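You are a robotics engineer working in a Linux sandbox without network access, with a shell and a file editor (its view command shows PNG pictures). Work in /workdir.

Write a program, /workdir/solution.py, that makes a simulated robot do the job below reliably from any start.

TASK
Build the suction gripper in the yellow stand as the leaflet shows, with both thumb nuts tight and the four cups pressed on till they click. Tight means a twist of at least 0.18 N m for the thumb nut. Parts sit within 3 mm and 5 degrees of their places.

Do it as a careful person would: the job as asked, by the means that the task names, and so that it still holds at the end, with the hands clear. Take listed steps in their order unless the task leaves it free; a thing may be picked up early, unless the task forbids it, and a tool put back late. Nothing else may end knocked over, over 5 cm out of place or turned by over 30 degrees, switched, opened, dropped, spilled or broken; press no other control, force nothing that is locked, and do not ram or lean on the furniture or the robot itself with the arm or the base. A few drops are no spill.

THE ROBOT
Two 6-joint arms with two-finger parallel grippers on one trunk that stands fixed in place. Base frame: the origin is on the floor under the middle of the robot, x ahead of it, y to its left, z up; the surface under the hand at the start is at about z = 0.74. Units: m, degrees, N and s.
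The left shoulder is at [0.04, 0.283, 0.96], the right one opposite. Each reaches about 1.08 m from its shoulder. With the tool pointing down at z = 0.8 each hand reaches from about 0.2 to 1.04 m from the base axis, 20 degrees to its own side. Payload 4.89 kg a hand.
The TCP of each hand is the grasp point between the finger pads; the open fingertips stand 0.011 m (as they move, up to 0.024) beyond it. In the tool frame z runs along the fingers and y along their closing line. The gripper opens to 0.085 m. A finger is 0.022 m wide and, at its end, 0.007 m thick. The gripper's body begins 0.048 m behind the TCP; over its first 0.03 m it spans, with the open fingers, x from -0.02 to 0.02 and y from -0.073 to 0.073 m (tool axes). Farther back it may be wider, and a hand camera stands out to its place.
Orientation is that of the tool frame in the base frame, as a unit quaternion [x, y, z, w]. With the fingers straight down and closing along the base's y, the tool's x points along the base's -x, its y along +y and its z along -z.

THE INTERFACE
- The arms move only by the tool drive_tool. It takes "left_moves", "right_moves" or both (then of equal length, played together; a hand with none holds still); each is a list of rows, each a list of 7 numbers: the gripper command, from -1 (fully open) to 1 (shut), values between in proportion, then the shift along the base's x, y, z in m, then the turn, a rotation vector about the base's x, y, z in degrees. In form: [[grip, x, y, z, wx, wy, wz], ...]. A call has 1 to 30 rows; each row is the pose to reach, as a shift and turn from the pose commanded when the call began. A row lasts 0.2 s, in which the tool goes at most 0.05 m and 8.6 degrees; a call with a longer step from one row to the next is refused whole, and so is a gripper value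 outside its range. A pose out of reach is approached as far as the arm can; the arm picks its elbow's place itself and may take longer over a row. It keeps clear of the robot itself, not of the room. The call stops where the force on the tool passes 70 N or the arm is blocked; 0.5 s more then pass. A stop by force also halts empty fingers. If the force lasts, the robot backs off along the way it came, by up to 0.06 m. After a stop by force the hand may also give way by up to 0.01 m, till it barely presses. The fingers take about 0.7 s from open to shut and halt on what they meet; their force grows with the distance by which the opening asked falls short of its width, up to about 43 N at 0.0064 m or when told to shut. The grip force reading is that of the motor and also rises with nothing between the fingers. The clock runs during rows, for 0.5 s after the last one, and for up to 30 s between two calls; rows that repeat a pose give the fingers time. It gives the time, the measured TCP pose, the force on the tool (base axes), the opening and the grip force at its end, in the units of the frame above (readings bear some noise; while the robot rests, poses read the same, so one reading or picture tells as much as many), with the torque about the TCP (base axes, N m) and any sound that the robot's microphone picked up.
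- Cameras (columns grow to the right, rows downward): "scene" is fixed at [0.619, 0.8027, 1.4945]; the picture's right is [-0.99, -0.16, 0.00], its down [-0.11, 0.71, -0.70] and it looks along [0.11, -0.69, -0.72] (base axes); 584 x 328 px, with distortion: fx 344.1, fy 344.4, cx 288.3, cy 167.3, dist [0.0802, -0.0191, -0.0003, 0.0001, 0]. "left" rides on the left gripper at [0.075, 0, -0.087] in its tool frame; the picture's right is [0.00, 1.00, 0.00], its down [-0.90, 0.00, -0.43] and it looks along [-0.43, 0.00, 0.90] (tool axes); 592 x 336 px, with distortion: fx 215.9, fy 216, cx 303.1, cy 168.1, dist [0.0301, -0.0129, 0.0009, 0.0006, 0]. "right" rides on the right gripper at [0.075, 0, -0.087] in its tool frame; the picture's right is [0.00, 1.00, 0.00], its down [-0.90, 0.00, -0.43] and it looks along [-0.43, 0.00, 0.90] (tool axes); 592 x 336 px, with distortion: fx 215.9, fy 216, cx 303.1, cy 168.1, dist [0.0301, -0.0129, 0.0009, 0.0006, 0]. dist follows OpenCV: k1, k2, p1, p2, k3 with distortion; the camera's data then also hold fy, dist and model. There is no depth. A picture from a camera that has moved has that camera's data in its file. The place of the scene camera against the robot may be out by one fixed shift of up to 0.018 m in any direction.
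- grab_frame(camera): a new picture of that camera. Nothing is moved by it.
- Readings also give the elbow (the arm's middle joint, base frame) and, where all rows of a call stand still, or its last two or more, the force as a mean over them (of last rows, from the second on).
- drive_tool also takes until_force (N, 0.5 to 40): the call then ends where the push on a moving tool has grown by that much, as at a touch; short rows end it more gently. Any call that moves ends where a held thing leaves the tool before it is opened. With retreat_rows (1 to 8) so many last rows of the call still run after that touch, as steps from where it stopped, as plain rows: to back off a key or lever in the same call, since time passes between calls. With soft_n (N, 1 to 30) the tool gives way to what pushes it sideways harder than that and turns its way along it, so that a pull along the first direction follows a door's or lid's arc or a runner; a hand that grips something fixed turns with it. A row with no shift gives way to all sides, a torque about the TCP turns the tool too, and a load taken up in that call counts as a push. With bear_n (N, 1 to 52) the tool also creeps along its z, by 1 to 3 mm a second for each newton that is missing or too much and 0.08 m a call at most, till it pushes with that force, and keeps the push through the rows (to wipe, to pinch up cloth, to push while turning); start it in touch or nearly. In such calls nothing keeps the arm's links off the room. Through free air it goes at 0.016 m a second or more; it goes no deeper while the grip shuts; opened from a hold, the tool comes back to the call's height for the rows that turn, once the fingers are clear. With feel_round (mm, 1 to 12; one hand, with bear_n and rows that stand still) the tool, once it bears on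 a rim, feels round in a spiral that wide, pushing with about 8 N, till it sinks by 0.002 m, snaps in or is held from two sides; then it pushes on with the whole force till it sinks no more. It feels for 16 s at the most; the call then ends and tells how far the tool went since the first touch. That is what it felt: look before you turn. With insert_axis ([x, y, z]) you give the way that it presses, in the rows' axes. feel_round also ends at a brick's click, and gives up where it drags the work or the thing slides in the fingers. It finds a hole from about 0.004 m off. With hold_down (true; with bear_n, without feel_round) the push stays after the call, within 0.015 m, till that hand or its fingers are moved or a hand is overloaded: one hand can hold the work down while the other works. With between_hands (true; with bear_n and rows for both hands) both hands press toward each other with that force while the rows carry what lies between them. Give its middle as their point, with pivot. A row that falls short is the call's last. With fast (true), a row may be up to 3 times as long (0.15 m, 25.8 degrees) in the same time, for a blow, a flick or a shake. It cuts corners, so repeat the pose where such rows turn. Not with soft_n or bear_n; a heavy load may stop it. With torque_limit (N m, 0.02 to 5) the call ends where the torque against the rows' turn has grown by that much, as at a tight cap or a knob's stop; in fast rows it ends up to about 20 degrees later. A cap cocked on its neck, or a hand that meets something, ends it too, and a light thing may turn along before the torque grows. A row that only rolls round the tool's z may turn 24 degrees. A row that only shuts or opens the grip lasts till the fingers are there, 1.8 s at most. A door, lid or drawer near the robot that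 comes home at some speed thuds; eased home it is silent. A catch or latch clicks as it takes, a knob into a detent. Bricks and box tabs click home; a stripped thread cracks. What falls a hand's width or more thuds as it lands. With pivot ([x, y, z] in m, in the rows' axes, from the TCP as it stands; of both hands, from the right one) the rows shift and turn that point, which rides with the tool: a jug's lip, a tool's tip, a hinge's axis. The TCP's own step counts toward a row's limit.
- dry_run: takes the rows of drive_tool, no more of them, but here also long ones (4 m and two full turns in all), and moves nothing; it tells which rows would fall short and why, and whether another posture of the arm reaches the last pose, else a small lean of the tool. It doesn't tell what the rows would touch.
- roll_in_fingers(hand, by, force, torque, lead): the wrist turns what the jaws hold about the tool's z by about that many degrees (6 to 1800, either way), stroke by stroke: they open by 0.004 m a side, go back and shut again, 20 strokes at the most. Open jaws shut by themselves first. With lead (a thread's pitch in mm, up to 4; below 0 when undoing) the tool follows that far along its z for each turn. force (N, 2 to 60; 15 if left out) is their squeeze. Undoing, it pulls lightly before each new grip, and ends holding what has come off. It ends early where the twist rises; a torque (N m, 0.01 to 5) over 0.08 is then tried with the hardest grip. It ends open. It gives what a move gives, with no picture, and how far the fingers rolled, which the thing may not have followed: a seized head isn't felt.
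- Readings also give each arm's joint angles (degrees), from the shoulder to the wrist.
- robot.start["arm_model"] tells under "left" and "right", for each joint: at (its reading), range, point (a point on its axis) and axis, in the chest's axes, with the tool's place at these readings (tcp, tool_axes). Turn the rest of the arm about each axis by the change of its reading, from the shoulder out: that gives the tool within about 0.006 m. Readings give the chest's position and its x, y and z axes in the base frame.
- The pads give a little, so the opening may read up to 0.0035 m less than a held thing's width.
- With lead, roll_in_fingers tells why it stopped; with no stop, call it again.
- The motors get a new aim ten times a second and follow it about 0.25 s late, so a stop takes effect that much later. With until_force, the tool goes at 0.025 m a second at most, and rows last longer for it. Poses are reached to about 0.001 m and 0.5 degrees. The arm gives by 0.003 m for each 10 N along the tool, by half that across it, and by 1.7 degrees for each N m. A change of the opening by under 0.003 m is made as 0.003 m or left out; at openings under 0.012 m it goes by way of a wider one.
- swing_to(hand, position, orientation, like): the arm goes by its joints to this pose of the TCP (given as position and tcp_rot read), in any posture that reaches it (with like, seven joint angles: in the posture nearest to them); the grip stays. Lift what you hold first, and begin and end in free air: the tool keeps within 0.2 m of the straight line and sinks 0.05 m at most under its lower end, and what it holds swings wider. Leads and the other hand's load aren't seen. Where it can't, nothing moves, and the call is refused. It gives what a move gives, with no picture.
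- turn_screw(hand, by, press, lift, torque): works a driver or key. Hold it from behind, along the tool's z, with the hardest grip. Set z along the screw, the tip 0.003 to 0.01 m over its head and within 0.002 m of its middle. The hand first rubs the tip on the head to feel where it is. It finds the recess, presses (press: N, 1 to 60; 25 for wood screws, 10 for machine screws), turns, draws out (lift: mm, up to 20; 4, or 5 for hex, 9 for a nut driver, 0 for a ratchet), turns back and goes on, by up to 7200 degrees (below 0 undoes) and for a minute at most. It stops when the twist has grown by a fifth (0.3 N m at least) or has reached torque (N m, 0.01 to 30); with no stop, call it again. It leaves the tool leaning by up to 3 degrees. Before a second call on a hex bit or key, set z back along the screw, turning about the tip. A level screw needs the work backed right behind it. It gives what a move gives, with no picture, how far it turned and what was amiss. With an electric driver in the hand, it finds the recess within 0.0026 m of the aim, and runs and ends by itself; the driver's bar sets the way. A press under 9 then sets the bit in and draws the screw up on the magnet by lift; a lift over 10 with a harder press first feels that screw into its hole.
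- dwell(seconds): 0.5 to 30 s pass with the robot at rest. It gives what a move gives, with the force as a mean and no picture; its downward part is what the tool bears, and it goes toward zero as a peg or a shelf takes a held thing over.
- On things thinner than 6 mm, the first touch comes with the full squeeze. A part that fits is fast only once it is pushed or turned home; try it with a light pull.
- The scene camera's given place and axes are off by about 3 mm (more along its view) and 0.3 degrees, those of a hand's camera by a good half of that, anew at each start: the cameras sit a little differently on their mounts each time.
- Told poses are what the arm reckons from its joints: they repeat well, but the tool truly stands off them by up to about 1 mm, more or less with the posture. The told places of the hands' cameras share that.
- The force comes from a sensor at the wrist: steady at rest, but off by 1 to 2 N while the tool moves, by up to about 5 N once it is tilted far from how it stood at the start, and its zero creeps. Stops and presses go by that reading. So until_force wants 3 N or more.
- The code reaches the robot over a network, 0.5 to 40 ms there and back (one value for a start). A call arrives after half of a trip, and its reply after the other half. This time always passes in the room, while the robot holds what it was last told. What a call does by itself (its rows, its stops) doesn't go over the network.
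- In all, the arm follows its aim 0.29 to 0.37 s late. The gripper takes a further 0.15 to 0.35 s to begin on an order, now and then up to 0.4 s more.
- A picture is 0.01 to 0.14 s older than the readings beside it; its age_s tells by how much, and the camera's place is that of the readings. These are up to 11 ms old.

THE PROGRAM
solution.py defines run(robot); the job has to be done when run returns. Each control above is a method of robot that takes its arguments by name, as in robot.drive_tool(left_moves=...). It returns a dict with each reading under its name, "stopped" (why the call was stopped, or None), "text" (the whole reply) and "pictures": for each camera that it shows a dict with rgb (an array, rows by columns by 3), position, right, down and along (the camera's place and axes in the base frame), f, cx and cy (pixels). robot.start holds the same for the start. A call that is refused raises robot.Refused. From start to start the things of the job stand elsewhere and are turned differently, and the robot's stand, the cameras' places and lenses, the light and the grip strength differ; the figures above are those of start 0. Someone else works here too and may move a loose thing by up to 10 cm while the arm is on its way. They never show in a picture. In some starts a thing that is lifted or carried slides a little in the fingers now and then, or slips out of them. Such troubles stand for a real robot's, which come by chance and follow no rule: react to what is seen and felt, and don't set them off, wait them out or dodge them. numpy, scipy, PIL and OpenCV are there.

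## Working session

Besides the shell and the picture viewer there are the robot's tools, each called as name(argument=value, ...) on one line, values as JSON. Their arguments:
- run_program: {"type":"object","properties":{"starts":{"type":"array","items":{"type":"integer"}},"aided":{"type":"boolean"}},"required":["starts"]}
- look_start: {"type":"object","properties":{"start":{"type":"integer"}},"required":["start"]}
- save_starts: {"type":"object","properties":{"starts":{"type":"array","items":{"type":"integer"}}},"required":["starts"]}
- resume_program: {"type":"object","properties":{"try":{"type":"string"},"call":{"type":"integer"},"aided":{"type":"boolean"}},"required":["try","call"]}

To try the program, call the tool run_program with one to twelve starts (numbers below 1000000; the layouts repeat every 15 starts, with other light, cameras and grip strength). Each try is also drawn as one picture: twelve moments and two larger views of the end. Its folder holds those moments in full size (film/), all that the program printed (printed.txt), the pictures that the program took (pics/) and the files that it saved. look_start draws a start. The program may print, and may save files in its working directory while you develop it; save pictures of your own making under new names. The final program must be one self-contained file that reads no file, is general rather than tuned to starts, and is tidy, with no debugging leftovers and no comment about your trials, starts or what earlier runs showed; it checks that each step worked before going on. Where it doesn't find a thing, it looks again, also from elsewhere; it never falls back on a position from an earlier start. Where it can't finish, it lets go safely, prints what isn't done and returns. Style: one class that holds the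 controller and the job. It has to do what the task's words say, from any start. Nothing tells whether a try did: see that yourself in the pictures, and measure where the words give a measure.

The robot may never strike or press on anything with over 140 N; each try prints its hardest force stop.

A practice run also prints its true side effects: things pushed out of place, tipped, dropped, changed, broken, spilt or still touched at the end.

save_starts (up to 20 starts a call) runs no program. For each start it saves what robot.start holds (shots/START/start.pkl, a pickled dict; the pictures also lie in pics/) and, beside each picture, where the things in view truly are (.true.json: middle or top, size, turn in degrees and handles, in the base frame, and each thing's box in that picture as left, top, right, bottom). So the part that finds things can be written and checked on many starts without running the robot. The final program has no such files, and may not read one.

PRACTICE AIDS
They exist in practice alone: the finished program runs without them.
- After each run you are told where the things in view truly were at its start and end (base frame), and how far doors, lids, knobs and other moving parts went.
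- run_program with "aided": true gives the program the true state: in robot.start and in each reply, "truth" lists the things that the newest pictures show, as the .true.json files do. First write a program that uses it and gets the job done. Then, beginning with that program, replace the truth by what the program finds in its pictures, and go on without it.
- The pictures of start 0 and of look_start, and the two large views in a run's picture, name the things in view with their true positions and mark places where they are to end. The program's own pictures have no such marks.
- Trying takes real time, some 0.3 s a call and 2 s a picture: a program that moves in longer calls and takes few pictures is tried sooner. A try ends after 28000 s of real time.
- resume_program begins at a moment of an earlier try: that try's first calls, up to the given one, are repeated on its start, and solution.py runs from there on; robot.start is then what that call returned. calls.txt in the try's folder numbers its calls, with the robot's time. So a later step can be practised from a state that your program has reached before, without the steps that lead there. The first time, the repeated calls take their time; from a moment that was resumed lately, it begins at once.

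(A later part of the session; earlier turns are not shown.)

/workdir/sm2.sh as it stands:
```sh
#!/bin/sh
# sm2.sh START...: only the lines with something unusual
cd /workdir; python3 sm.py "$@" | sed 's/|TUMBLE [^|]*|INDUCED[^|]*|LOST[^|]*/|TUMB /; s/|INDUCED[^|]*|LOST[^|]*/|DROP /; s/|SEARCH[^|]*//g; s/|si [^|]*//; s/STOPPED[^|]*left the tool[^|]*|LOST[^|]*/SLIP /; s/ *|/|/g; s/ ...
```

run_program(starts=[200,201,202,203,204,205,206,207])

```text
start 200: the program ran to its end; ended at 852 s after 348 calls; force stops 0; side effects: none; picture: runs/028_start200/film.png
truly, at the start (base frame, m): ejector housing middle [0.957, 0.294, 0.777], turned 13.0 degrees; ejector cartridge middle [0.788, -0.274, 0.759], turned -158.0 degrees; ejector cartridge middle [0.696, -0.39, 0.759], turned -18.0 degrees; silencer middle [0.981, -0.344, 0.759], turned 0.0 degrees; gasket middle [0.794, 0.246, 0.756], turned -74.0 degrees; cup bar middle [0.699, 0.042, 0.756], turned -88.0 degrees; bronze strainer middle [0.763, 0.113, 0.75], turned 129.0 degrees; bronze strainer middle [0.831, -0.146, 0.75], turned -25.0 degrees; bronze strainer middle [0.869, -0.389, 0.75], turned -130.0 degrees; bronze strainer middle [0.753, -0.116, 0.75], turned 77.0 degrees; thumb nut middle [0.657, 0.264, 0.753], turned 106.0 degrees; thumb nut middle [0.905, 0.113, 0.753], turned 142.0 degrees; bellows cup middle [0.663, -0.247, 0.76], turned 136.0 degrees; bellows cup middle [0.951, -0.117, 0.76], turned -80.0 degrees; bellows cup middle [0.977, -0.047, 0.76], turned -140.0 degrees; bellows cup middle [0.738, -0.3, 0.76], turned 109.0 degrees
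truly, at the end (base frame, m): ejector housing middle [0.85, 0.01, 0.789], turned -90.0 degrees; gasket middle [0.85, 0.011, 0.794], turned -90.0 degrees; cup bar middle [0.85, 0.01, 0.812], turned -90.0 degrees; bronze strainer middle [0.85, 0.112, 0.83], turned 99.0 degrees; bronze strainer middle [0.85, 0.044, 0.83], turned 76.0 degrees; thumb nut middle [0.85, 0.078, 0.827], turned 79.0 degrees; thumb nut middle [0.85, -0.058, 0.827], turned 108.0 degrees; bellows cup middle [0.85, -0.024, 0.839], turned -178.0 degrees; bellows cup middle [0.85, 0.044, 0.839], turned -21.0 degrees; bellows cup middle [0.85, 0.112, 0.839], turned -109.0 degrees; bellows cup middle [0.85, -0.092, 0.839], turned -162.0 degrees; orange plug middle [0.695, 0.603, 0.747], turned 171.0 degrees; black plug middle [0.765, 0.598, 0.747], turned 171.0 degrees; purple plug middle [0.73, 0.668, 0.747], turned 171.0 degrees; gasket rest middle [0.793, 0.246, 0.747], turned -74.0 degrees; yellow plug middle [0.8, 0.678, 0.747], turned 171.0 degrees

start 201: the program ran to its end; ended at 1011 s after 468 calls; force stops 0; side effects: none; picture: runs/028_start201/film.png
truly, at the start (base frame, m): ejector housing middle [0.949, 0.35, 0.777], turned 83.0 degrees; ejector cartridge middle [0.975, -0.262, 0.759], turned 69.0 degrees; ejector cartridge middle [0.747, -0.049, 0.759], turned 168.0 degrees; silencer middle [0.707, -0.196, 0.759], turned 105.0 degrees; gasket middle [0.755, 0.23, 0.756], turned -75.0 degrees; cup bar middle [0.68, 0.001, 0.756], turned -90.0 degrees; bronze strainer middle [0.683, -0.319, 0.75], turned -107.0 degrees; bronze strainer middle [0.86, 0.05, 0.758], turned -11.0 degrees; bronze strainer middle [0.786, -0.257, 0.75], turned 110.0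 degrees; bronze strainer middle [0.766, -0.34, 0.75], turned -32.0 degrees; thumb nut middle [0.71, 0.358, 0.753], turned 13.0 degrees; thumb nut middle [1.007, 0.146, 0.753], turned 54.0 degrees; bellows cup middle [0.76, 0.102, 0.76], turned -75.0 degrees; bellows cup middle [0.85, -0.409, 0.76], turned -147.0 degrees; bellows cup middle [0.943, 0.064, 0.76], turned 146.0 degrees; bellows cup middle [0.946, -0.11, 0.76], turned 58.0 degrees
truly, at the end (base frame, m): ejector housing middle [0.85, 0.01, 0.789], turned -90.0 degrees; ejector cartridge middle [0.85, -0.024, 0.787], turned 145.0 degrees; ejector cartridge middle [0.849, 0.045, 0.787], turned 123.0 degrees; silencer middle [0.85, 0.01, 0.787], turned 106.0 degrees; gasket middle [0.737, -0.219, 0.742], turned -133.0 degrees; cup bar middle [0.68, 0.001, 0.756], turned -90.0 degrees; bronze strainer middle [0.683, -0.319, 0.75], turned -107.0 degrees; bronze strainer middle [0.861, 0.221, 0.75], turned -40.0 degrees; bronze strainer middle [0.766, -0.34, 0.75], turned -32.0 degrees; thumb nut middle [0.71, 0.358, 0.753], turned 13.0 degrees; thumb nut middle [1.007, 0.146, 0.753], turned 54.0 degrees; bellows cup middle [0.764, 0.102, 0.76], turned -70.0 degrees; bellows cup middle [0.85, -0.409, 0.76], turned -147.0 degrees; bellows cup middle [0.943, 0.064, 0.76], turned 146.0 degrees; bellows cup middle [0.946, -0.11, 0.76], turned 58.0 degrees; orange plug middle [0.695, 0.602, 0.747], turned 171.0 degrees
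Stopped: the gasket won't go home
Not done: 1 x gasket
Not done: 1 x cup bar
Not done: 2 x thumb nut
Not done: 4 x strainer
Not done: 4 x cup

start 202: the program ran to its end; ended at 920 s after 392 calls; force stops 0; side effects: none; picture: runs/028_start202/film.png
truly, at the start (base frame, m): ejector housing middle [0.96, 0.266, 0.777], turned 88.0 degrees; ejector cartridge middle [0.72, -0.098, 0.759], turned 84.0 degrees; ejector cartridge middle [0.781, 0.091, 0.759], turned 54.0 degrees; silencer middle [0.944, 0.112, 0.759], turned -15.0 degrees; gasket middle [0.851, 0.438, 0.756], turned -70.0 degrees; cup bar middle [0.72, 0.153, 0.756], turned 92.0 degrees; bronze strainer middle [0.773, 0.133, 0.75], turned 40.0 degrees; bronze strainer middle [0.831, 0.191, 0.758], turned -92.0 degrees; bronze strainer middle [1.049, -0.155, 0.75], turned -105.0 degrees; bronze strainer middle [0.801, -0.006, 0.75], turned -99.0 degrees; thumb nut middle [0.748, 0.544, 0.753], turned -121.0 degrees; thumb nut middle [0.699, 0.343, 0.753], turned 108.0 degrees; bellows cup middle [0.728, -0.046, 0.76], turned -66.0 degrees; bellows cup middle [0.856, -0.253, 0.76], turned 16.0 degrees; bellows cup middle [0.94, 0.05, 0.76], turned 146.0 degrees; bellows cup middle [0.751, -0.183, 0.76], turned 163.0 degrees
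truly, at the end (base frame, m): ejector housing middle [0.85, 0.159, 0.789], turned 90.0 degrees; gasket middle [0.85, 0.16, 0.794], turned -90.0 degrees; cup bar middle [0.85, 0.16, 0.812], turned 90.0 degrees; bronze strainer middle [0.85, 0.194, 0.83], turned -19.0 degrees; bronze strainer middle [0.849, 0.058, 0.83], turned -90.0 degrees; bronze strainer middle [0.85, 0.126, 0.83], turned -100.0 degrees; thumb nut middle [0.851, 0.227, 0.827], turned -165.0 degrees; thumb nut middle [0.85, 0.091, 0.827], turned 77.0 degrees; bellows cup middle [0.85, 0.194, 0.839], turned -61.0 degrees; bellows cup middle [0.849, 0.058, 0.839], turned 74.0 degrees; bellows cup middle [0.851, 0.262, 0.839], turned 90.0 degrees; bellows cup middle [0.85, 0.126, 0.839], turned 120.0 degrees; gasket rest middle [0.851, 0.438, 0.747], turned -70.0 degrees; medium green post middle [0.865, -0.592, 0.782], turned -90.0 degrees; orange plug middle [0.695, 0.752, 0.747], turned 171.0 degrees

start 203: the program ran to its end; ended at 913 s after 372 calls; force stops 0; side effects: none; picture: runs/028_start203/film.png
truly, at the start (base frame, m): ejector housing middle [0.911, 0.271, 0.777], turned -103.0 degrees; ejector cartridge middle [0.661, 0.016, 0.759], turned -67.0 degrees; ejector cartridge middle [0.812, -0.286, 0.759], turned 4.0 degrees; silencer middle [0.849, -0.15, 0.759], turned -153.0 degrees; gasket middle [0.815, 0.275, 0.756], turned -90.0 degrees; cup bar middle [0.71, 0.184, 0.756], turned -104.0 degrees; bronze strainer middle [0.944, -0.056, 0.75], turned 125.0 degrees; bronze strainer middle [0.966, 0.142, 0.75], turned 156.0 degrees; bronze strainer middle [0.992, -0.311, 0.75], turned 37.0 degrees; bronze strainer middle [0.829, -0.032, 0.758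], turned -41.0 degrees; thumb nut middle [0.707, 0.396, 0.753], turned -6.0 degrees; thumb nut middle [1.007, 0.267, 0.753], turned -125.0 degrees; bellows cup middle [0.652, -0.258, 0.76], turned -47.0 degrees; bellows cup middle [0.782, -0.16, 0.76], turned -83.0 degrees; bellows cup middle [0.779, -0.379, 0.76], turned -170.0 degrees; bellows cup middle [0.759, -0.271, 0.76], turned 67.0 degrees
truly, at the end (base frame, m): ejector housing middle [0.85, 0.009, 0.789], turned -90.0 degrees; gasket middle [0.85, 0.01, 0.794], turned -90.0 degrees; cup bar middle [0.85, 0.01, 0.812], turned -90.0 degrees; bronze strainer middle [0.85, 0.045, 0.83], turned 141.0 degrees; bronze strainer middle [0.85, 0.112, 0.83], turned -100.0 degrees; bronze strainer middle [0.849, -0.092, 0.83], turned -54.0 degrees; bronze strainer middle [0.85, -0.024, 0.83], turned -26.0 degrees; thumb nut middle [0.85, 0.077, 0.827], turned -33.0 degrees; thumb nut middle [0.85, -0.059, 0.827], turned -154.0 degrees; bellows cup middle [0.85, 0.044, 0.839], turned -76.0 degrees; bellows cup middle [0.85, 0.112, 0.839], turned -147.0 degrees; bellows cup middle [0.85, -0.092, 0.839], turned -98.0 degrees; bellows cup middle [0.85, -0.024, 0.839], turned 118.0 degrees; orange plug middle [0.695, 0.602, 0.747], turned 171.0 degrees; black plug middle [0.765, 0.597, 0.747], turned 171.0 degrees; green plug middle [0.66, 0.672, 0.747], turned 171.0 degrees

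start 204: the program ran to its end; ended at 1030 s after 413 calls; force stops 0; side effects: none; picture: runs/028_start204/film.png
truly, at the start (base frame, m): ejector housing middle [0.998, 0.337, 0.777], turned -166.0 degrees; ejector cartridge middle [0.97, -0.099, 0.759], turned -154.0 degrees; ejector cartridge middle [0.731, -0.133, 0.759], turned -20.0 degrees; silencer middle [0.786, -0.303, 0.759], turned -110.0 degrees; gasket middle [0.844, 0.297, 0.756], turned -78.0 degrees; cup bar middle [0.668, 0.021, 0.756], turned -94.0 degrees; bronze strainer middle [0.774, 0.013, 0.75], turned -146.0 degrees; bronze strainer middle [0.873, -0.394, 0.75], turned 131.0 degrees; bronze strainer middle [0.993, -0.32, 0.75], turned -87.0 degrees; bronze strainer middle [0.783, -0.151, 0.75], turned 151.0 degrees; thumb nut middle [0.687, 0.244, 0.753], turned -171.0 degrees; thumb nut middle [0.681, 0.197, 0.753], turned -6.0 degrees; bellows cup middle [0.914, -0.127, 0.76], turned 29.0 degrees; bellows cup middle [0.73, -0.224, 0.76], turned -10.0 degrees; bellows cup middle [0.947, -0.023, 0.76], turned 77.0 degrees; bellows cup middle [0.707, -0.294, 0.76], turned 23.0 degrees
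truly, at the end (base frame, m): ejector housing middle [0.85, 0.009, 0.789], turned 90.0 degrees; gasket middle [0.85, 0.009, 0.794], turned -90.0 degrees; cup bar middle [0.85, 0.009, 0.812], turned -90.0 degrees; bronze strainer middle [0.85, 0.111, 0.83], turned 140.0 degrees; bronze strainer middle [0.85, -0.026, 0.83], turned -63.0 degrees; bronze strainer middle [0.85, 0.042, 0.83], turned 150.0 degrees; thumb nut middle [0.85, 0.077, 0.827], turned 113.0 degrees; thumb nut middle [0.85, -0.059, 0.827], turned -38.0 degrees; bellows cup middle [0.85, 0.043, 0.839], turned 5.0 degrees; bellows cup middle [0.85, -0.025, 0.839], turned 54.0 degrees; bellows cup middle [0.85, 0.111, 0.839], turned 20.0 degrees; bellows cup middle [0.85, -0.093, 0.839], turned 99.0 degrees; orange plug middle [0.695, 0.602, 0.747], turned 171.0 degrees; green plug middle [0.66, 0.672, 0.747], turned 171.0 degrees; black plug middle [0.765, 0.597, 0.747], turned 171.0 degrees; purple plug middle [0.73, 0.667, 0.747], turned 171.0 degrees

start 205: the program ran to its end; ended at 928 s after 355 calls; force stops 0; side effects: none; picture: runs/028_start205/film.png
truly, at the start (base frame, m): ejector housing middle [0.927, 0.457, 0.777], turned -87.0 degrees; ejector cartridge middle [0.737, -0.083, 0.759], turned 76.0 degrees; ejector cartridge middle [0.968, 0.234, 0.759], turned -142.0 degrees; silencer middle [0.965, 0.12, 0.759], turned 116.0 degrees; gasket middle [0.758, 0.454, 0.756], turned -112.0 degrees; cup bar middle [0.707, 0.204, 0.756], turned 74.0 degrees; bronze strainer middle [0.769, -0.188, 0.75], turned 11.0 degrees; bronze strainer middle [0.754, -0.156, 0.75], turned 97.0 degrees; bronze strainer middle [0.978, 0.069, 0.75], turned -93.0 degrees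; bronze strainer middle [0.666, -0.12, 0.75], turned 127.0 degrees; thumb nut middle [1.056, 0.495, 0.753], turned 139.0 degrees; thumb nut middle [0.783, 0.631, 0.753], turned 77.0 degrees; bellows cup middle [0.665, 0.004, 0.76], turned 99.0 degrees; bellows cup middle [0.663, -0.067, 0.76], turned -52.0 degrees; bellows cup middle [0.758, 0.008, 0.76], turned 136.0 degrees; bellows cup middle [0.791, -0.073, 0.76], turned -75.0 degrees
truly, at the end (base frame, m): ejector housing middle [0.85, 0.209, 0.789], turned -90.0 degrees; gasket middle [0.85, 0.209, 0.794], turned -90.0 degrees; cup bar middle [0.85, 0.209, 0.812], turned 90.0 degrees; bronze strainer middle [0.851, 0.107, 0.83], turned -33.0 degrees; bronze strainer middle [0.85, 0.175, 0.83], turned 68.0 degrees; thumb nut middle [0.85, 0.141, 0.827], turned 108.0 degrees; bellows cup middle [0.85, 0.243, 0.839], turned 55.0 degrees; bellows cup middle [0.85, 0.175, 0.839], turned -81.0 degrees; bellows cup middle [0.849, 0.311, 0.839], turned 124.0 degrees; bellows cup middle [0.851, 0.107, 0.839], turned -134.0 degrees; gasket rest middle [0.758, 0.454, 0.747], turned -112.0 degrees; medium green post middle [0.865, -0.542, 0.782], turned -90.0 degrees; short red post middle [0.865, -0.608, 0.77], turned -90.0 degrees

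start 206: the program ran to its end; ended at 941 s after 391 calls; force stops 0; side effects: none; picture: runs/028_start206/film.png
truly, at the start (base frame, m): ejector housing middle [0.97, 0.363, 0.777], turned 38.0 degrees; ejector cartridge middle [0.734, -0.283, 0.759], turned -171.0 degrees; ejector cartridge middle [0.976, -0.181, 0.759], turned -162.0 degrees; silencer middle [1.05, -0.286, 0.759], turned -51.0 degrees; gasket middle [0.822, 0.278, 0.756], turned -103.0 degrees; cup bar middle [0.723, 0.023, 0.756], turned -92.0 degrees; bronze strainer middle [0.662, -0.014, 0.75], turned 54.0 degrees; bronze strainer middle [0.73, -0.225, 0.75], turned 56.0 degrees; bronze strainer middle [0.869, -0.139, 0.75], turned -81.0 degrees; bronze strainer middle [0.655, -0.125, 0.75], turned -80.0 degrees; thumb nut middle [0.9, 0.127, 0.753], turned -140.0 degrees; thumb nut middle [0.701, 0.237, 0.753], turned -43.0 degrees; bellows cup middle [0.637, 0.14, 0.76], turned -103.0 degrees; bellows cup middle [0.805, -0.14, 0.76], turned -143.0 degrees; bellows cup middle [0.666, -0.291, 0.76], turned -148.0 degrees; bellows cup middle [0.956, -0.109, 0.76], turned -49.0 degrees
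truly, at the end (base frame, m): ejector housing middle [0.85, 0.01, 0.789], turned -90.0 degrees; gasket middle [0.85, 0.01, 0.794], turned -90.0 degrees; cup bar middle [0.85, 0.01, 0.812], turned -90.0 degrees; bronze strainer middle [0.85, 0.112, 0.83], turned 54.0 degrees; bronze strainer middle [0.85, -0.092, 0.83], turned 131.0 degrees; bronze strainer middle [0.85, -0.024, 0.83], turned -81.0 degrees; bronze strainer middle [0.85, 0.044, 0.83], turned -125.0 degrees; thumb nut middle [0.85, -0.058, 0.827], turned -172.0 degrees; thumb nut middle [0.85, 0.078, 0.827], turned -71.0 degrees; bellows cup middle [0.85, 0.112, 0.839], turned -121.0 degrees; bellows cup middle [0.85, -0.024, 0.839], turned -116.0 degrees; bellows cup middle [0.85, -0.092, 0.839], turned -87.0 degrees; bellows cup middle [0.85, 0.044, 0.839], turned -21.0 degrees; gasket rest middle [0.823, 0.278, 0.747], turned -103.0 degrees

start 207: the program ran to its end; ended at 993 s after 381 calls; force stops 0; side effects: none; picture: runs/028_start207/film.png
truly, at the start (base frame, m): ejector housing middle [0.956, 0.303, 0.777], turned 121.0 degrees; ejector cartridge middle [1.028, -0.36, 0.759], turned -16.0 degrees; ejector cartridge middle [1.032, -0.186, 0.759], turned 128.0 degrees; silencer middle [0.775, -0.247, 0.759], turned 119.0 degrees; gasket middle [0.832, 0.298, 0.756], turned -86.0 degrees; cup bar middle [0.695, 0.202, 0.756], turned 103.0 degrees; bronze strainer middle [0.86, 0.032, 0.758], turned -75.0 degrees; bronze strainer middle [0.713, -0.198, 0.75], turned 163.0 degrees; bronze strainer middle [1.043, -0.279, 0.75], turned -134.0 degrees; bronze strainer middle [0.794, 0.042, 0.75], turned 148.0 degrees; thumb nut middle [0.807, 0.427, 0.753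], turned -141.0 degrees; thumb nut middle [0.737, 0.037, 0.753], turned 71.0 degrees; bellows cup middle [0.714, -0.087, 0.76], turned -114.0 degrees; bellows cup middle [0.995, 0.033, 0.76], turned -118.0 degrees; bellows cup middle [0.734, -0.334, 0.76], turned -114.0 degrees; bellows cup middle [0.64, -0.323, 0.76], turned -49.0 degrees
truly, at the end (base frame, m): ejector housing middle [0.85, 0.009, 0.789], turned 90.0 degrees; gasket middle [0.85, 0.01, 0.794], turned -89.0 degrees; cup bar middle [0.85, 0.009, 0.812], turned 90.0 degrees; bronze strainer middle [0.849, 0.111, 0.83], turned -119.0 degrees; bronze strainer middle [0.85, -0.025, 0.83], turned -151.0 degrees; bronze strainer middle [0.85, -0.094, 0.83], turned 137.0 degrees; bronze strainer middle [0.849, 0.043, 0.83], turned 58.0 degrees; thumb nut middle [0.85, 0.077, 0.827], turned 177.0 degrees; thumb nut middle [0.85, -0.059, 0.827], turned 33.0 degrees; bellows cup middle [0.849, 0.043, 0.839], turned -124.0 degrees; bellows cup middle [0.849, 0.111, 0.839], turned -92.0 degrees; bellows cup middle [0.85, -0.093, 0.839], turned -36.0 degrees; bellows cup middle [0.85, -0.025, 0.839], turned 26.0 degrees; orange plug middle [0.695, 0.602, 0.747], turned 171.0 degrees; green plug middle [0.66, 0.672, 0.747], turned 171.0 degrees; black plug middle [0.765, 0.597, 0.747], turned 171.0 degrees
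```

```bash
cd /workdir; N=60 W=250 ./sm2.sh 200 201 202 203 204 205 206 207
```

```text
028_start200
404 thumb nut l -0/0_0|hov 0.58|ih 0.62 -6.0|pd [-0.4 -0.2 0.4]
028_start201
|@0.71 [0.786 -0.257 0.751] 0.00
51 aside stra l 0/0_0|hov 0.44|ih 0.45 -0.5|pd [0.2 -0.2 -0.7]
194 gasket L -90/0_0|hov 0.80|SLIP|sits 0.00 [-0.0 -0.2 2.5]|sits 0.00 [-0.7 -0.1 0.6]|@0.64 [0.777 0.013 0.761] 59.06
241 gasket ROUGH l -85/0_40|hov 0.57|BLOCKED [0.4 -0.1 16.7]|@0.66 [0.776 0.012 0.760] 42.22
274 gasket DRAG r 84/20_0|hov 0.62|@0.69 [0.778 0.012 0.758] 41.82
313 gasket DRAG r 83/20_-0|hov 0.68|@0.68 [0.776 0.013 0.758] 42.02
353 gasket DRAG r 83/0_-0|hov 0.80|@0.71 [0.776 0.013 0.758] 42.19
393 gasket DRAG r 82/10_-0|hov 0.70|@0.69 [0.776 0.013 0.758] 42.54
433 gasket DRAG r 82/0_0|hov 0.75|@0.68 [0.775 0.013 0.759] 43.02
477 gasket DRAG r 81/0_-0|hov 0.75|@0.70 [0.775 0.014 0.758] 42.45
516 gasket DRAG r 81/0_0|hov 0.77|@0.71 [0.774 0.014 0.758] 42.93
556 gasket DRAG r 80/0_0|hov 0.77|@0.66 [0.772 0.014 0.760] 43.49
597 gasket DRAG r 80/10_-0|hov 0.66|@0.69 [0.772 0.015 0.758] 43.07
637 gasket DRAG r 79/0_-0|hov 0.76|@0.68 [0.772 0.015 0.758] 43.06
678 gasket DRAG r 79/0_-0|hov 0.78|@0.67 [0.769 0.016 0.759] 43.63
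719 gasket DRAG r 78/0_-0|hov 0.76|@0.69 [0.770 0.015 0.758] 43.02
759 gasket DRAG r 78/0_-0|hov 0.79|@0.72 [0.771 0.016 0.758] 42.87
801 gasket DRAG r 77/0_0|hov 0.76|@0.68 [0.769 0.016 0.759] 43.5
841 gasket DRAG r 77/0_0|hov 0.76|@0.68 [0.769 0.016 0.759] 43.42
881 gasket DRAG r 77/0_-0|hov 0.75|@0.63 [0.769 0.016 0.763] 61.83
922 gasket DRAG r 74/0_0|hov 0.79|@0.78 [0.767 -0.013 0.763] 89.45
962 gasket ROUGH r 44/0_40|hov 0.78|ih 0.63 [-0.3 1.2 -1.4] [2.0 -2.0 -2.8]|pd [-0.6 -0.5 1.7]|@0.84 [0.737 -0.219 0.743] 2.08
028_start202
|@0.66 [1.049 -0.156 0.751] 0.00
56 aside stra l -0/0_0|hov 0.74|ih 0.30 -0.1|pd [-0.4 -0.1 0.2]
80 housing L -90/10_0|hov 0.54|SLIP|@0.63 [0.946 0.259 0.777] 0.00
724 strainer r 30/30_0|hov 0.78|ih 0.65 0.3|pd [-0.4 0.1 0.4]
028_start203
|@0.76 [0.967 0.142 0.751] 0.00
46 aside stra r 15/10_0|hov 0.55|ih 0.53 -0.4|pd [0.3 -0.1 -0.3]
441 thumb nut l -15/15_0|hov 0.87|ih 0.52 -0.0|pd [0.4 0.2 -0.2]
028_start204
|@0.68 [0.687 0.245 0.754] 0.00|@0.70 [0.774 0.015 0.751] 0.00|@0.69 [0.994 -0.259 0.746] 90
767 strainer ROUGH r 0/10_0|hov 0.68|ih 0.39 0.6|pd [0.3 0.0 0.6]|@0.67 [0.749 -0.070 0.746] 90
808 strainer l -135/-60_0|hov 0.75|ih 0.46 -1.5|pd [-0.6 -0.4 -0.5]
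028_start205
|@0.78 [0.978 0.070 0.751] 0.00|@0.60 [0.666 -0.120 0.751] 0.00
432 thumb nut l -0/25_0|hov 0.67|ih 0.87 -0.0|pd [-0.3 -0.2 0.1]
028_start206
|@0.60 [0.700 0.237 0.754] 0.00|@0.63 [0.729 -0.225 0.751] 0.00
100 silencer r 0/25_0|hov 0.76|ih 0.60 0.7|pd [0.5 -0.2 0.9]
469 thumb nut l 15/-5_0|hov 0.47|ih 0.62 0.3|pd [0.1 -0.1 0.3]
835 cup R 60/20_0|hov 0.82|ih 0.49 0.2|pr [0.1 0.4 7.2]|sits 0.70 [-0.3 0.1 2.7]|pr [-0.0 -0.2 0.1]|STOPPED  1 (right hand): the held thing left the tool; the commanded p
028_start207
|@0.71 [1.042 -0.278 0.751] 0.00
50 aside stra l -15/0_0|hov 0.74|ih 0.45 -0.0|pd [0.3 -0.0 0.1]
139 cartridge r 15/25_0|hov 0.85|ih 0.63 0.9|pd [0.1 0.4 0.9]
828 cup l -15/35_0|hov 0.88|ih 0.28 -0.0|pd [0.1 0.1 -0.1]
```

```bash
cd /workdir; grep -v found runs/028_start201/log.txt | awk '$1>=190 && $1<=400' | cut -c1-170; cat ov.py | head -40
```

```text
  191 pressed [0.0 0.4 0.2] (0.20 0.50 1.90) True
  194 sits 0.78 [-0.3 -0.1 2.1]
  194 PLAN gasket final left 15.3 (0.754 0.230 0.775 -75 0_0)>(0.850 0.010 0.812 -90 0_0)
  202 sight 0.65 [-0.1 0.8 -0.1] [-0.0 -0.1 0.0]
  204 hover 0.80 [1.0 -0.6] -0.06
  210 grip 46.1 12.1 [0.0 -0.3 -0.2]
  210 held 0.71 [0.1 0.1 -0.2]
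  214 STOPPED  15 (left hand): the held thing left the tool; the commanded pose is now the [0.850 0.010 0.868] (0.30 0.50 -0.10)
  214 LOST gasket 41.6 False
  217 sits 0.00 [-0.0 -0.2 2.5]
  223 sits 0.00 [-0.7 -0.1 0.6]
  223 SEARCH gasket [0.850 0.010 0.740]
  241 spotted gasket 0.64 [0.777 0.013 0.761] 59.06
  241 PLAN gasket rough left 15.6 (0.762 0.016 0.788 -100 -0_31)>(0.912 0.248 0.783 -85 0_40)
  249 hover 0.57 [-0.7 -2.1] -0.02
  252 BLOCKED [0.4 -0.1 16.7]
  257 SEARCH gasket [0.777 0.011 0.740]
  274 spotted gasket 0.66 [0.776 0.012 0.760] 42.22
  274 PLAN gasket drag right 8.1 (0.768 -0.067 0.766 84 20_0)>(0.763 -0.097 0.766 84 20_0)
  284 hover 0.62 [2.9 -0.7] -0.62
  289 grip 33.1 0.50 [0.5 -0.2 1.1]
  292 SEARCH gasket [0.779 0.011 0.740]
  313 spotted gasket 0.69 [0.778 0.012 0.758] 41.82
  313 PLAN gasket drag right 8.1 (0.768 -0.067 0.765 83 20_0)>(0.753 -0.093 0.765 83 20_-0)
  324 hover 0.68 [1.2 -0.3] 0.00
  329 grip 34 0.90 [0.1 0.3 -0.1]
  332 SEARCH gasket [0.779 0.012 0.740]
  353 spotted gasket 0.68 [0.776 0.013 0.758] 42.02
  353 PLAN gasket drag right 6.6 (0.767 -0.063 0.764 83 0_0)>(0.751 -0.089 0.764 83 0_-0)
  364 hover 0.80 [2.0 -0.3] -0.17
  369 grip 31.7 1.20 [-0.0 -0.1 0.8]
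  372 SEARCH gasket [0.778 0.012 0.740]
  393 spotted gasket 0.71 [0.776 0.013 0.758] 42.19
  393 PLAN gasket drag right 9.0 (0.765 -0.064 0.765 82 10_0)>(0.750 -0.090 0.765 82 10_-0)
"""ov.py START|RUNDIR t0 t1 [tags] : overlays of the fits logged between these times"""
from lib import *
import sys
def load(s):
    d=s if '/' in str(s) else sorted(glob.glob(f'runs/*_start{s}'))[-1]
    return pickle.load(open(d+'/dev.pkl','rb'))
def view(d,n):
    p=dict(d['pics'][n]); p['rgb']=cv2.imdecode(p['png'],1); v=make_view(p,p['p'],p['w'],d['mount'][p['hand']]); balance(v,d['table'][p['hand']]); v.hand=p['hand']; return v
def tile(d,sh,size=240):
    v=view(d,sh['n']); u=sh['u']; im=np.clip(255*(v.rgb*np.float32([0.43,0.51,0.57]))**0.65,0,255).astype(np.uint8)
    if not len(u): return cv2.resize(im,(size,size))
    c=(u.min(0)+u.max(0))/2; half=int(max(np.ptp(u,axis=0).max()/2+10,30)); x0,y0=int(c[0])-half,int(c[1])-half; s=size/2/half
    crop=cv2.resize(cv2.warpAffine(im,np.float32([[1,0,-x0],[0,1,-y0]]),(2*half,2*half)),(size,size),interpolation=cv2.INTER_CUBIC)
    for q in (u-[x0,y0]+0.5)*s-0.5: cv2.circle(crop,(int(q[0]*16),int(q[1]*16)),12 if s>2 else 5,(255,0,255),-1,cv2.LINE_AA,4)
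    return crop
if __name__=='__main__':
    d=load(sys.argv[1]); S=[s for s in d['shots'] if float(sys.argv[2])<=s['t']<=float(sys.argv[3]) and (len(sys.argv)<5 or s['tag'] in sys.argv[4].split(','))]
    cols=6 if len(S)>8 else 4 if len(S)>3 else len(S)
    grid([tile(d,s,min(1440//cols,480)) for s in S[:24]],'pics/a.png',cols,flip=False,labels=['%.0f %s %s'%(s['t'],s['tag'],s['kind']) for s in S])
```

```bash
cd /workdir; python3 ov.py 201 240 375 hover,held
```

```text
(no output)
```

View /workdir/pics/a.png

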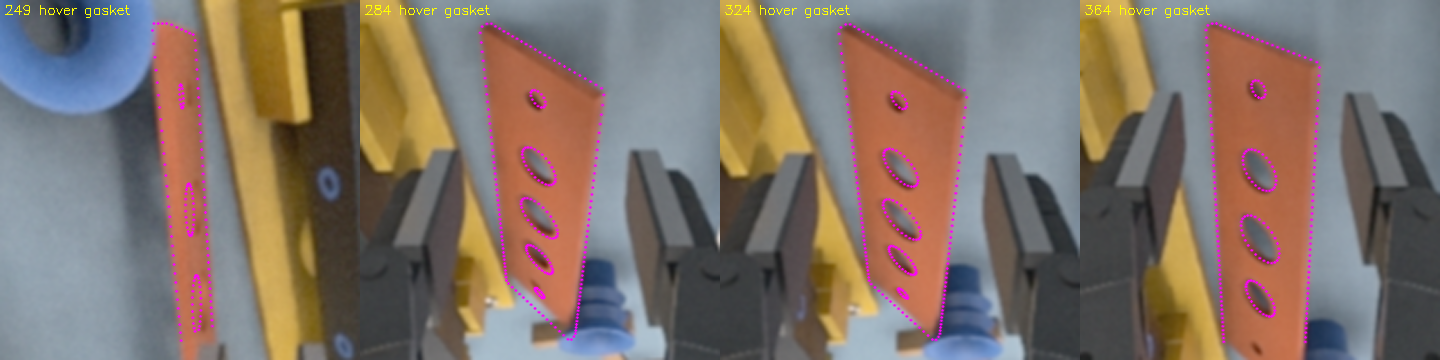

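```bash
cd /workdir; cat > t40.py <<'E'
import glob,re,collections,numpy as np,sys
for f in sorted(glob.glob('runs/*/log.txt')):
    if int(f[5:8])<int(sys.argv[1]): continue
    L=open(f).read().split('\n'); kind=None; out=[]
    for i,l in enumerate(L):
        m=re.match(r'\s*\d+ +PLAN (aside )?(.*?) (final|stage|drag|rough|None)',l)
        if m: kind=m[2]; how=m[3]
        m=re.match(r'\s*(\d+) +in hand (\S+) \[(.*?)\] \[(.*?)\]',l)
        if m and how!='rough':
            d=np.array(m[3].split(),float); r=np.array(m[4].split(),float)
            if np.abs(d).max()>2.2 or np.abs(r).max()>3: out.append('%s %s [%s][%s]'%(m[1],kind,m[3],m[4]))
        m=re.match(r'\s*(\d+) +STOPPED +(\d+).*left the tool',l)
        if m and 'LOST' in L[i+1]: out.append('%s SLIP %s r%s'%(m[1],kind,m[2]))
    if out: print(f[5:-8],out[:5])
E
python3 t40.py 12 | cut -c1-220
```

```text
017_start2 ['532 cup [0.0 0.0 2.5][0.0 0.0 0.0]']
017_start3 ['516 SLIP cup r10', '584 cup [0.0 0.0 6.2][0.0 0.0 0.0]']
017_start6 ['421 cartridge [0.0 0.0 8.9][0.0 0.0 0.0]', '447 cartridge [0.0 0.0 -2.5][0.0 0.0 0.0]', '475 cartridge [0.0 0.0 5.1][0.0 0.0 0.0]']
020_start100 ['162 gasket [0.1 0.2 -3.5][-0.2 -0.3 0.0]', '212 SLIP thumb nut r7']
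020_start101 ['203 SLIP gasket r6']
020_start103 ['286 cup bar [0.5 0.1 -0.3][-4.5 -2.4 0.3]', '335 cup bar [0.2 -0.9 -0.7][-4.4 -0.2 0.1]', '363 cup bar [-0.1 0.5 0.2][-4.8 -0.7 0.0]', '412 cup bar [-0.1 -0.8 -0.5][-4.6 1.0 -0.1]', '439 cup bar [0.1 0.3 0
021_start2 ['268 SLIP gasket r4']
023_start13 ['228 housing [2.3 0.4 -1.6][0.5 0.0 0.4]', '396 housing [4.1 0.7 -2.8][0.5 0.1 0.5]', '600 housing [4.4 0.7 -3.2][0.6 0.1 0.4]', '846 housing [3.1 -0.4 -2.2][-0.3 0.0 -0.3]']
025_start13 ['322 SLIP gasket r7', '448 cup bar [-0.3 -0.1 -8.1][-0.4 0.0 -0.7]', '456 cup bar [-0.2 0.8 -0.5][4.4 -0.0 -0.2]', '486 SLIP cup bar r6']
025_start9 ['131 housing [-0.0 -2.3 -3.9][-1.5 0.0 -0.5]']
026_start9 ['336 SLIP gasket r12']
027_start7 ['84 housing [-0.1 -2.7 -2.0][0.1 -0.0 -0.0]']
027_start9 ['399 SLIP gasket r11']
028_start200 ['416 thumb nut [0.0 0.0 -6.0][0.0 0.0 0.0]']
028_start201 ['214 SLIP gasket r15']
028_start202 ['93 SLIP housing r5']
028_start207 ['92 housing [2.3 0.1 -2.6][0.1 -4.2 -0.3]']
```

```bash
cd /workdir; for s in 200 202 203 204 205 206 207; do awk '/PLAN gasket/{f=1} /PLAN cup bar/{f=0} f' runs/028_start$s/log.txt | grep -E "PLAN|grip|pressed|sits|FELT" | cut -c7-100 | tr '\n' '|' | cut -c1-260; echo; done
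```

```text
PLAN gasket final left 15.3 (0.794 0.246 0.775 -74 0_0)>(0.850 0.010 0.812 -90 0_0)|grip 45.9 12 [-0.1 0.3 0.6]|pressed [0.0 -0.2 -0.1] (0.70 -0.10 1.30) True|sits 0.72 [-0.1 -0.1 0.6]|

PLAN gasket final left 15.3 (0.850 0.438 0.773 -70 0_0)>(0.849 0.160 0.812 -90 0_0)|grip 46 7.30 [0.5 -0.2 0.3]|pressed [0.3 -0.4 33.3] (-0.50 -0.50 1.20) False|FELT [0.4 -1.0 0.7] (0.90 0.10 1.50) True : it sank and bears again, or is held from|sits 0.63 [0.0

PLAN gasket final left 15.3 (0.815 0.275 0.774 -90 0_0)>(0.850 0.010 0.812 -90 0_0)|grip 46.1 12.7 [0.4 0.2 0.0]|pressed [-0.0 -0.1 0.7] (-0.50 0.00 1.10) True|sits 0.70 [-0.1 0.0 0.6]|

PLAN gasket final left 15.4 (0.844 0.299 0.773 -78 0_0)>(0.850 0.014 0.812 -90 0_0)|grip 46 14.5 [-0.5 -0.0 0.1]|pressed [0.3 -0.4 33.1] (0.20 -0.30 -0.50) False|FELT [0.4 -3.2 1.3] (2.00 1.30 7.30) True |sits 0.71 [0.1 -2.7 0.3]|

PLAN gasket final left 15.4 (0.757 0.454 0.776 68 0_0)>(0.850 0.209 0.812 90 0_0)|grip 46 12.4 [-0.0 0.2 0.1]|pressed [0.3 0.4 34.0] (0.10 -0.10 0.40) False|FELT [-0.5 1.1 -0.5] (0.00 -0.10 0.80) True : it sank and bears again, or is held from|sits 0.68 [-0.3 

PLAN gasket final left 15.1 (0.822 0.278 0.775 -103 0_0)>(0.850 0.009 0.812 -90 0_0)|grip 46.1 9.50 [0.3 0.1 -0.3]|pressed [0.1 -0.5 0.3] (-0.20 -0.20 0.90) True|sits 0.56 [0.0 1.3 2.5]|

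PLAN gasket final left 15.3 (0.832 0.298 0.773 -86 0_0)>(0.850 0.010 0.812 -90 0_0)|grip 45.9 21.7 [0.1 0.0 0.3]|pressed [-0.3 -0.5 24.4] (0.60 -0.70 -0.80) False|FELT [-0.2 -1.7 1.6] (-7.20 6.60 8.00) True |sits 0.65 [-0.4 -0.9 0.7]|
```

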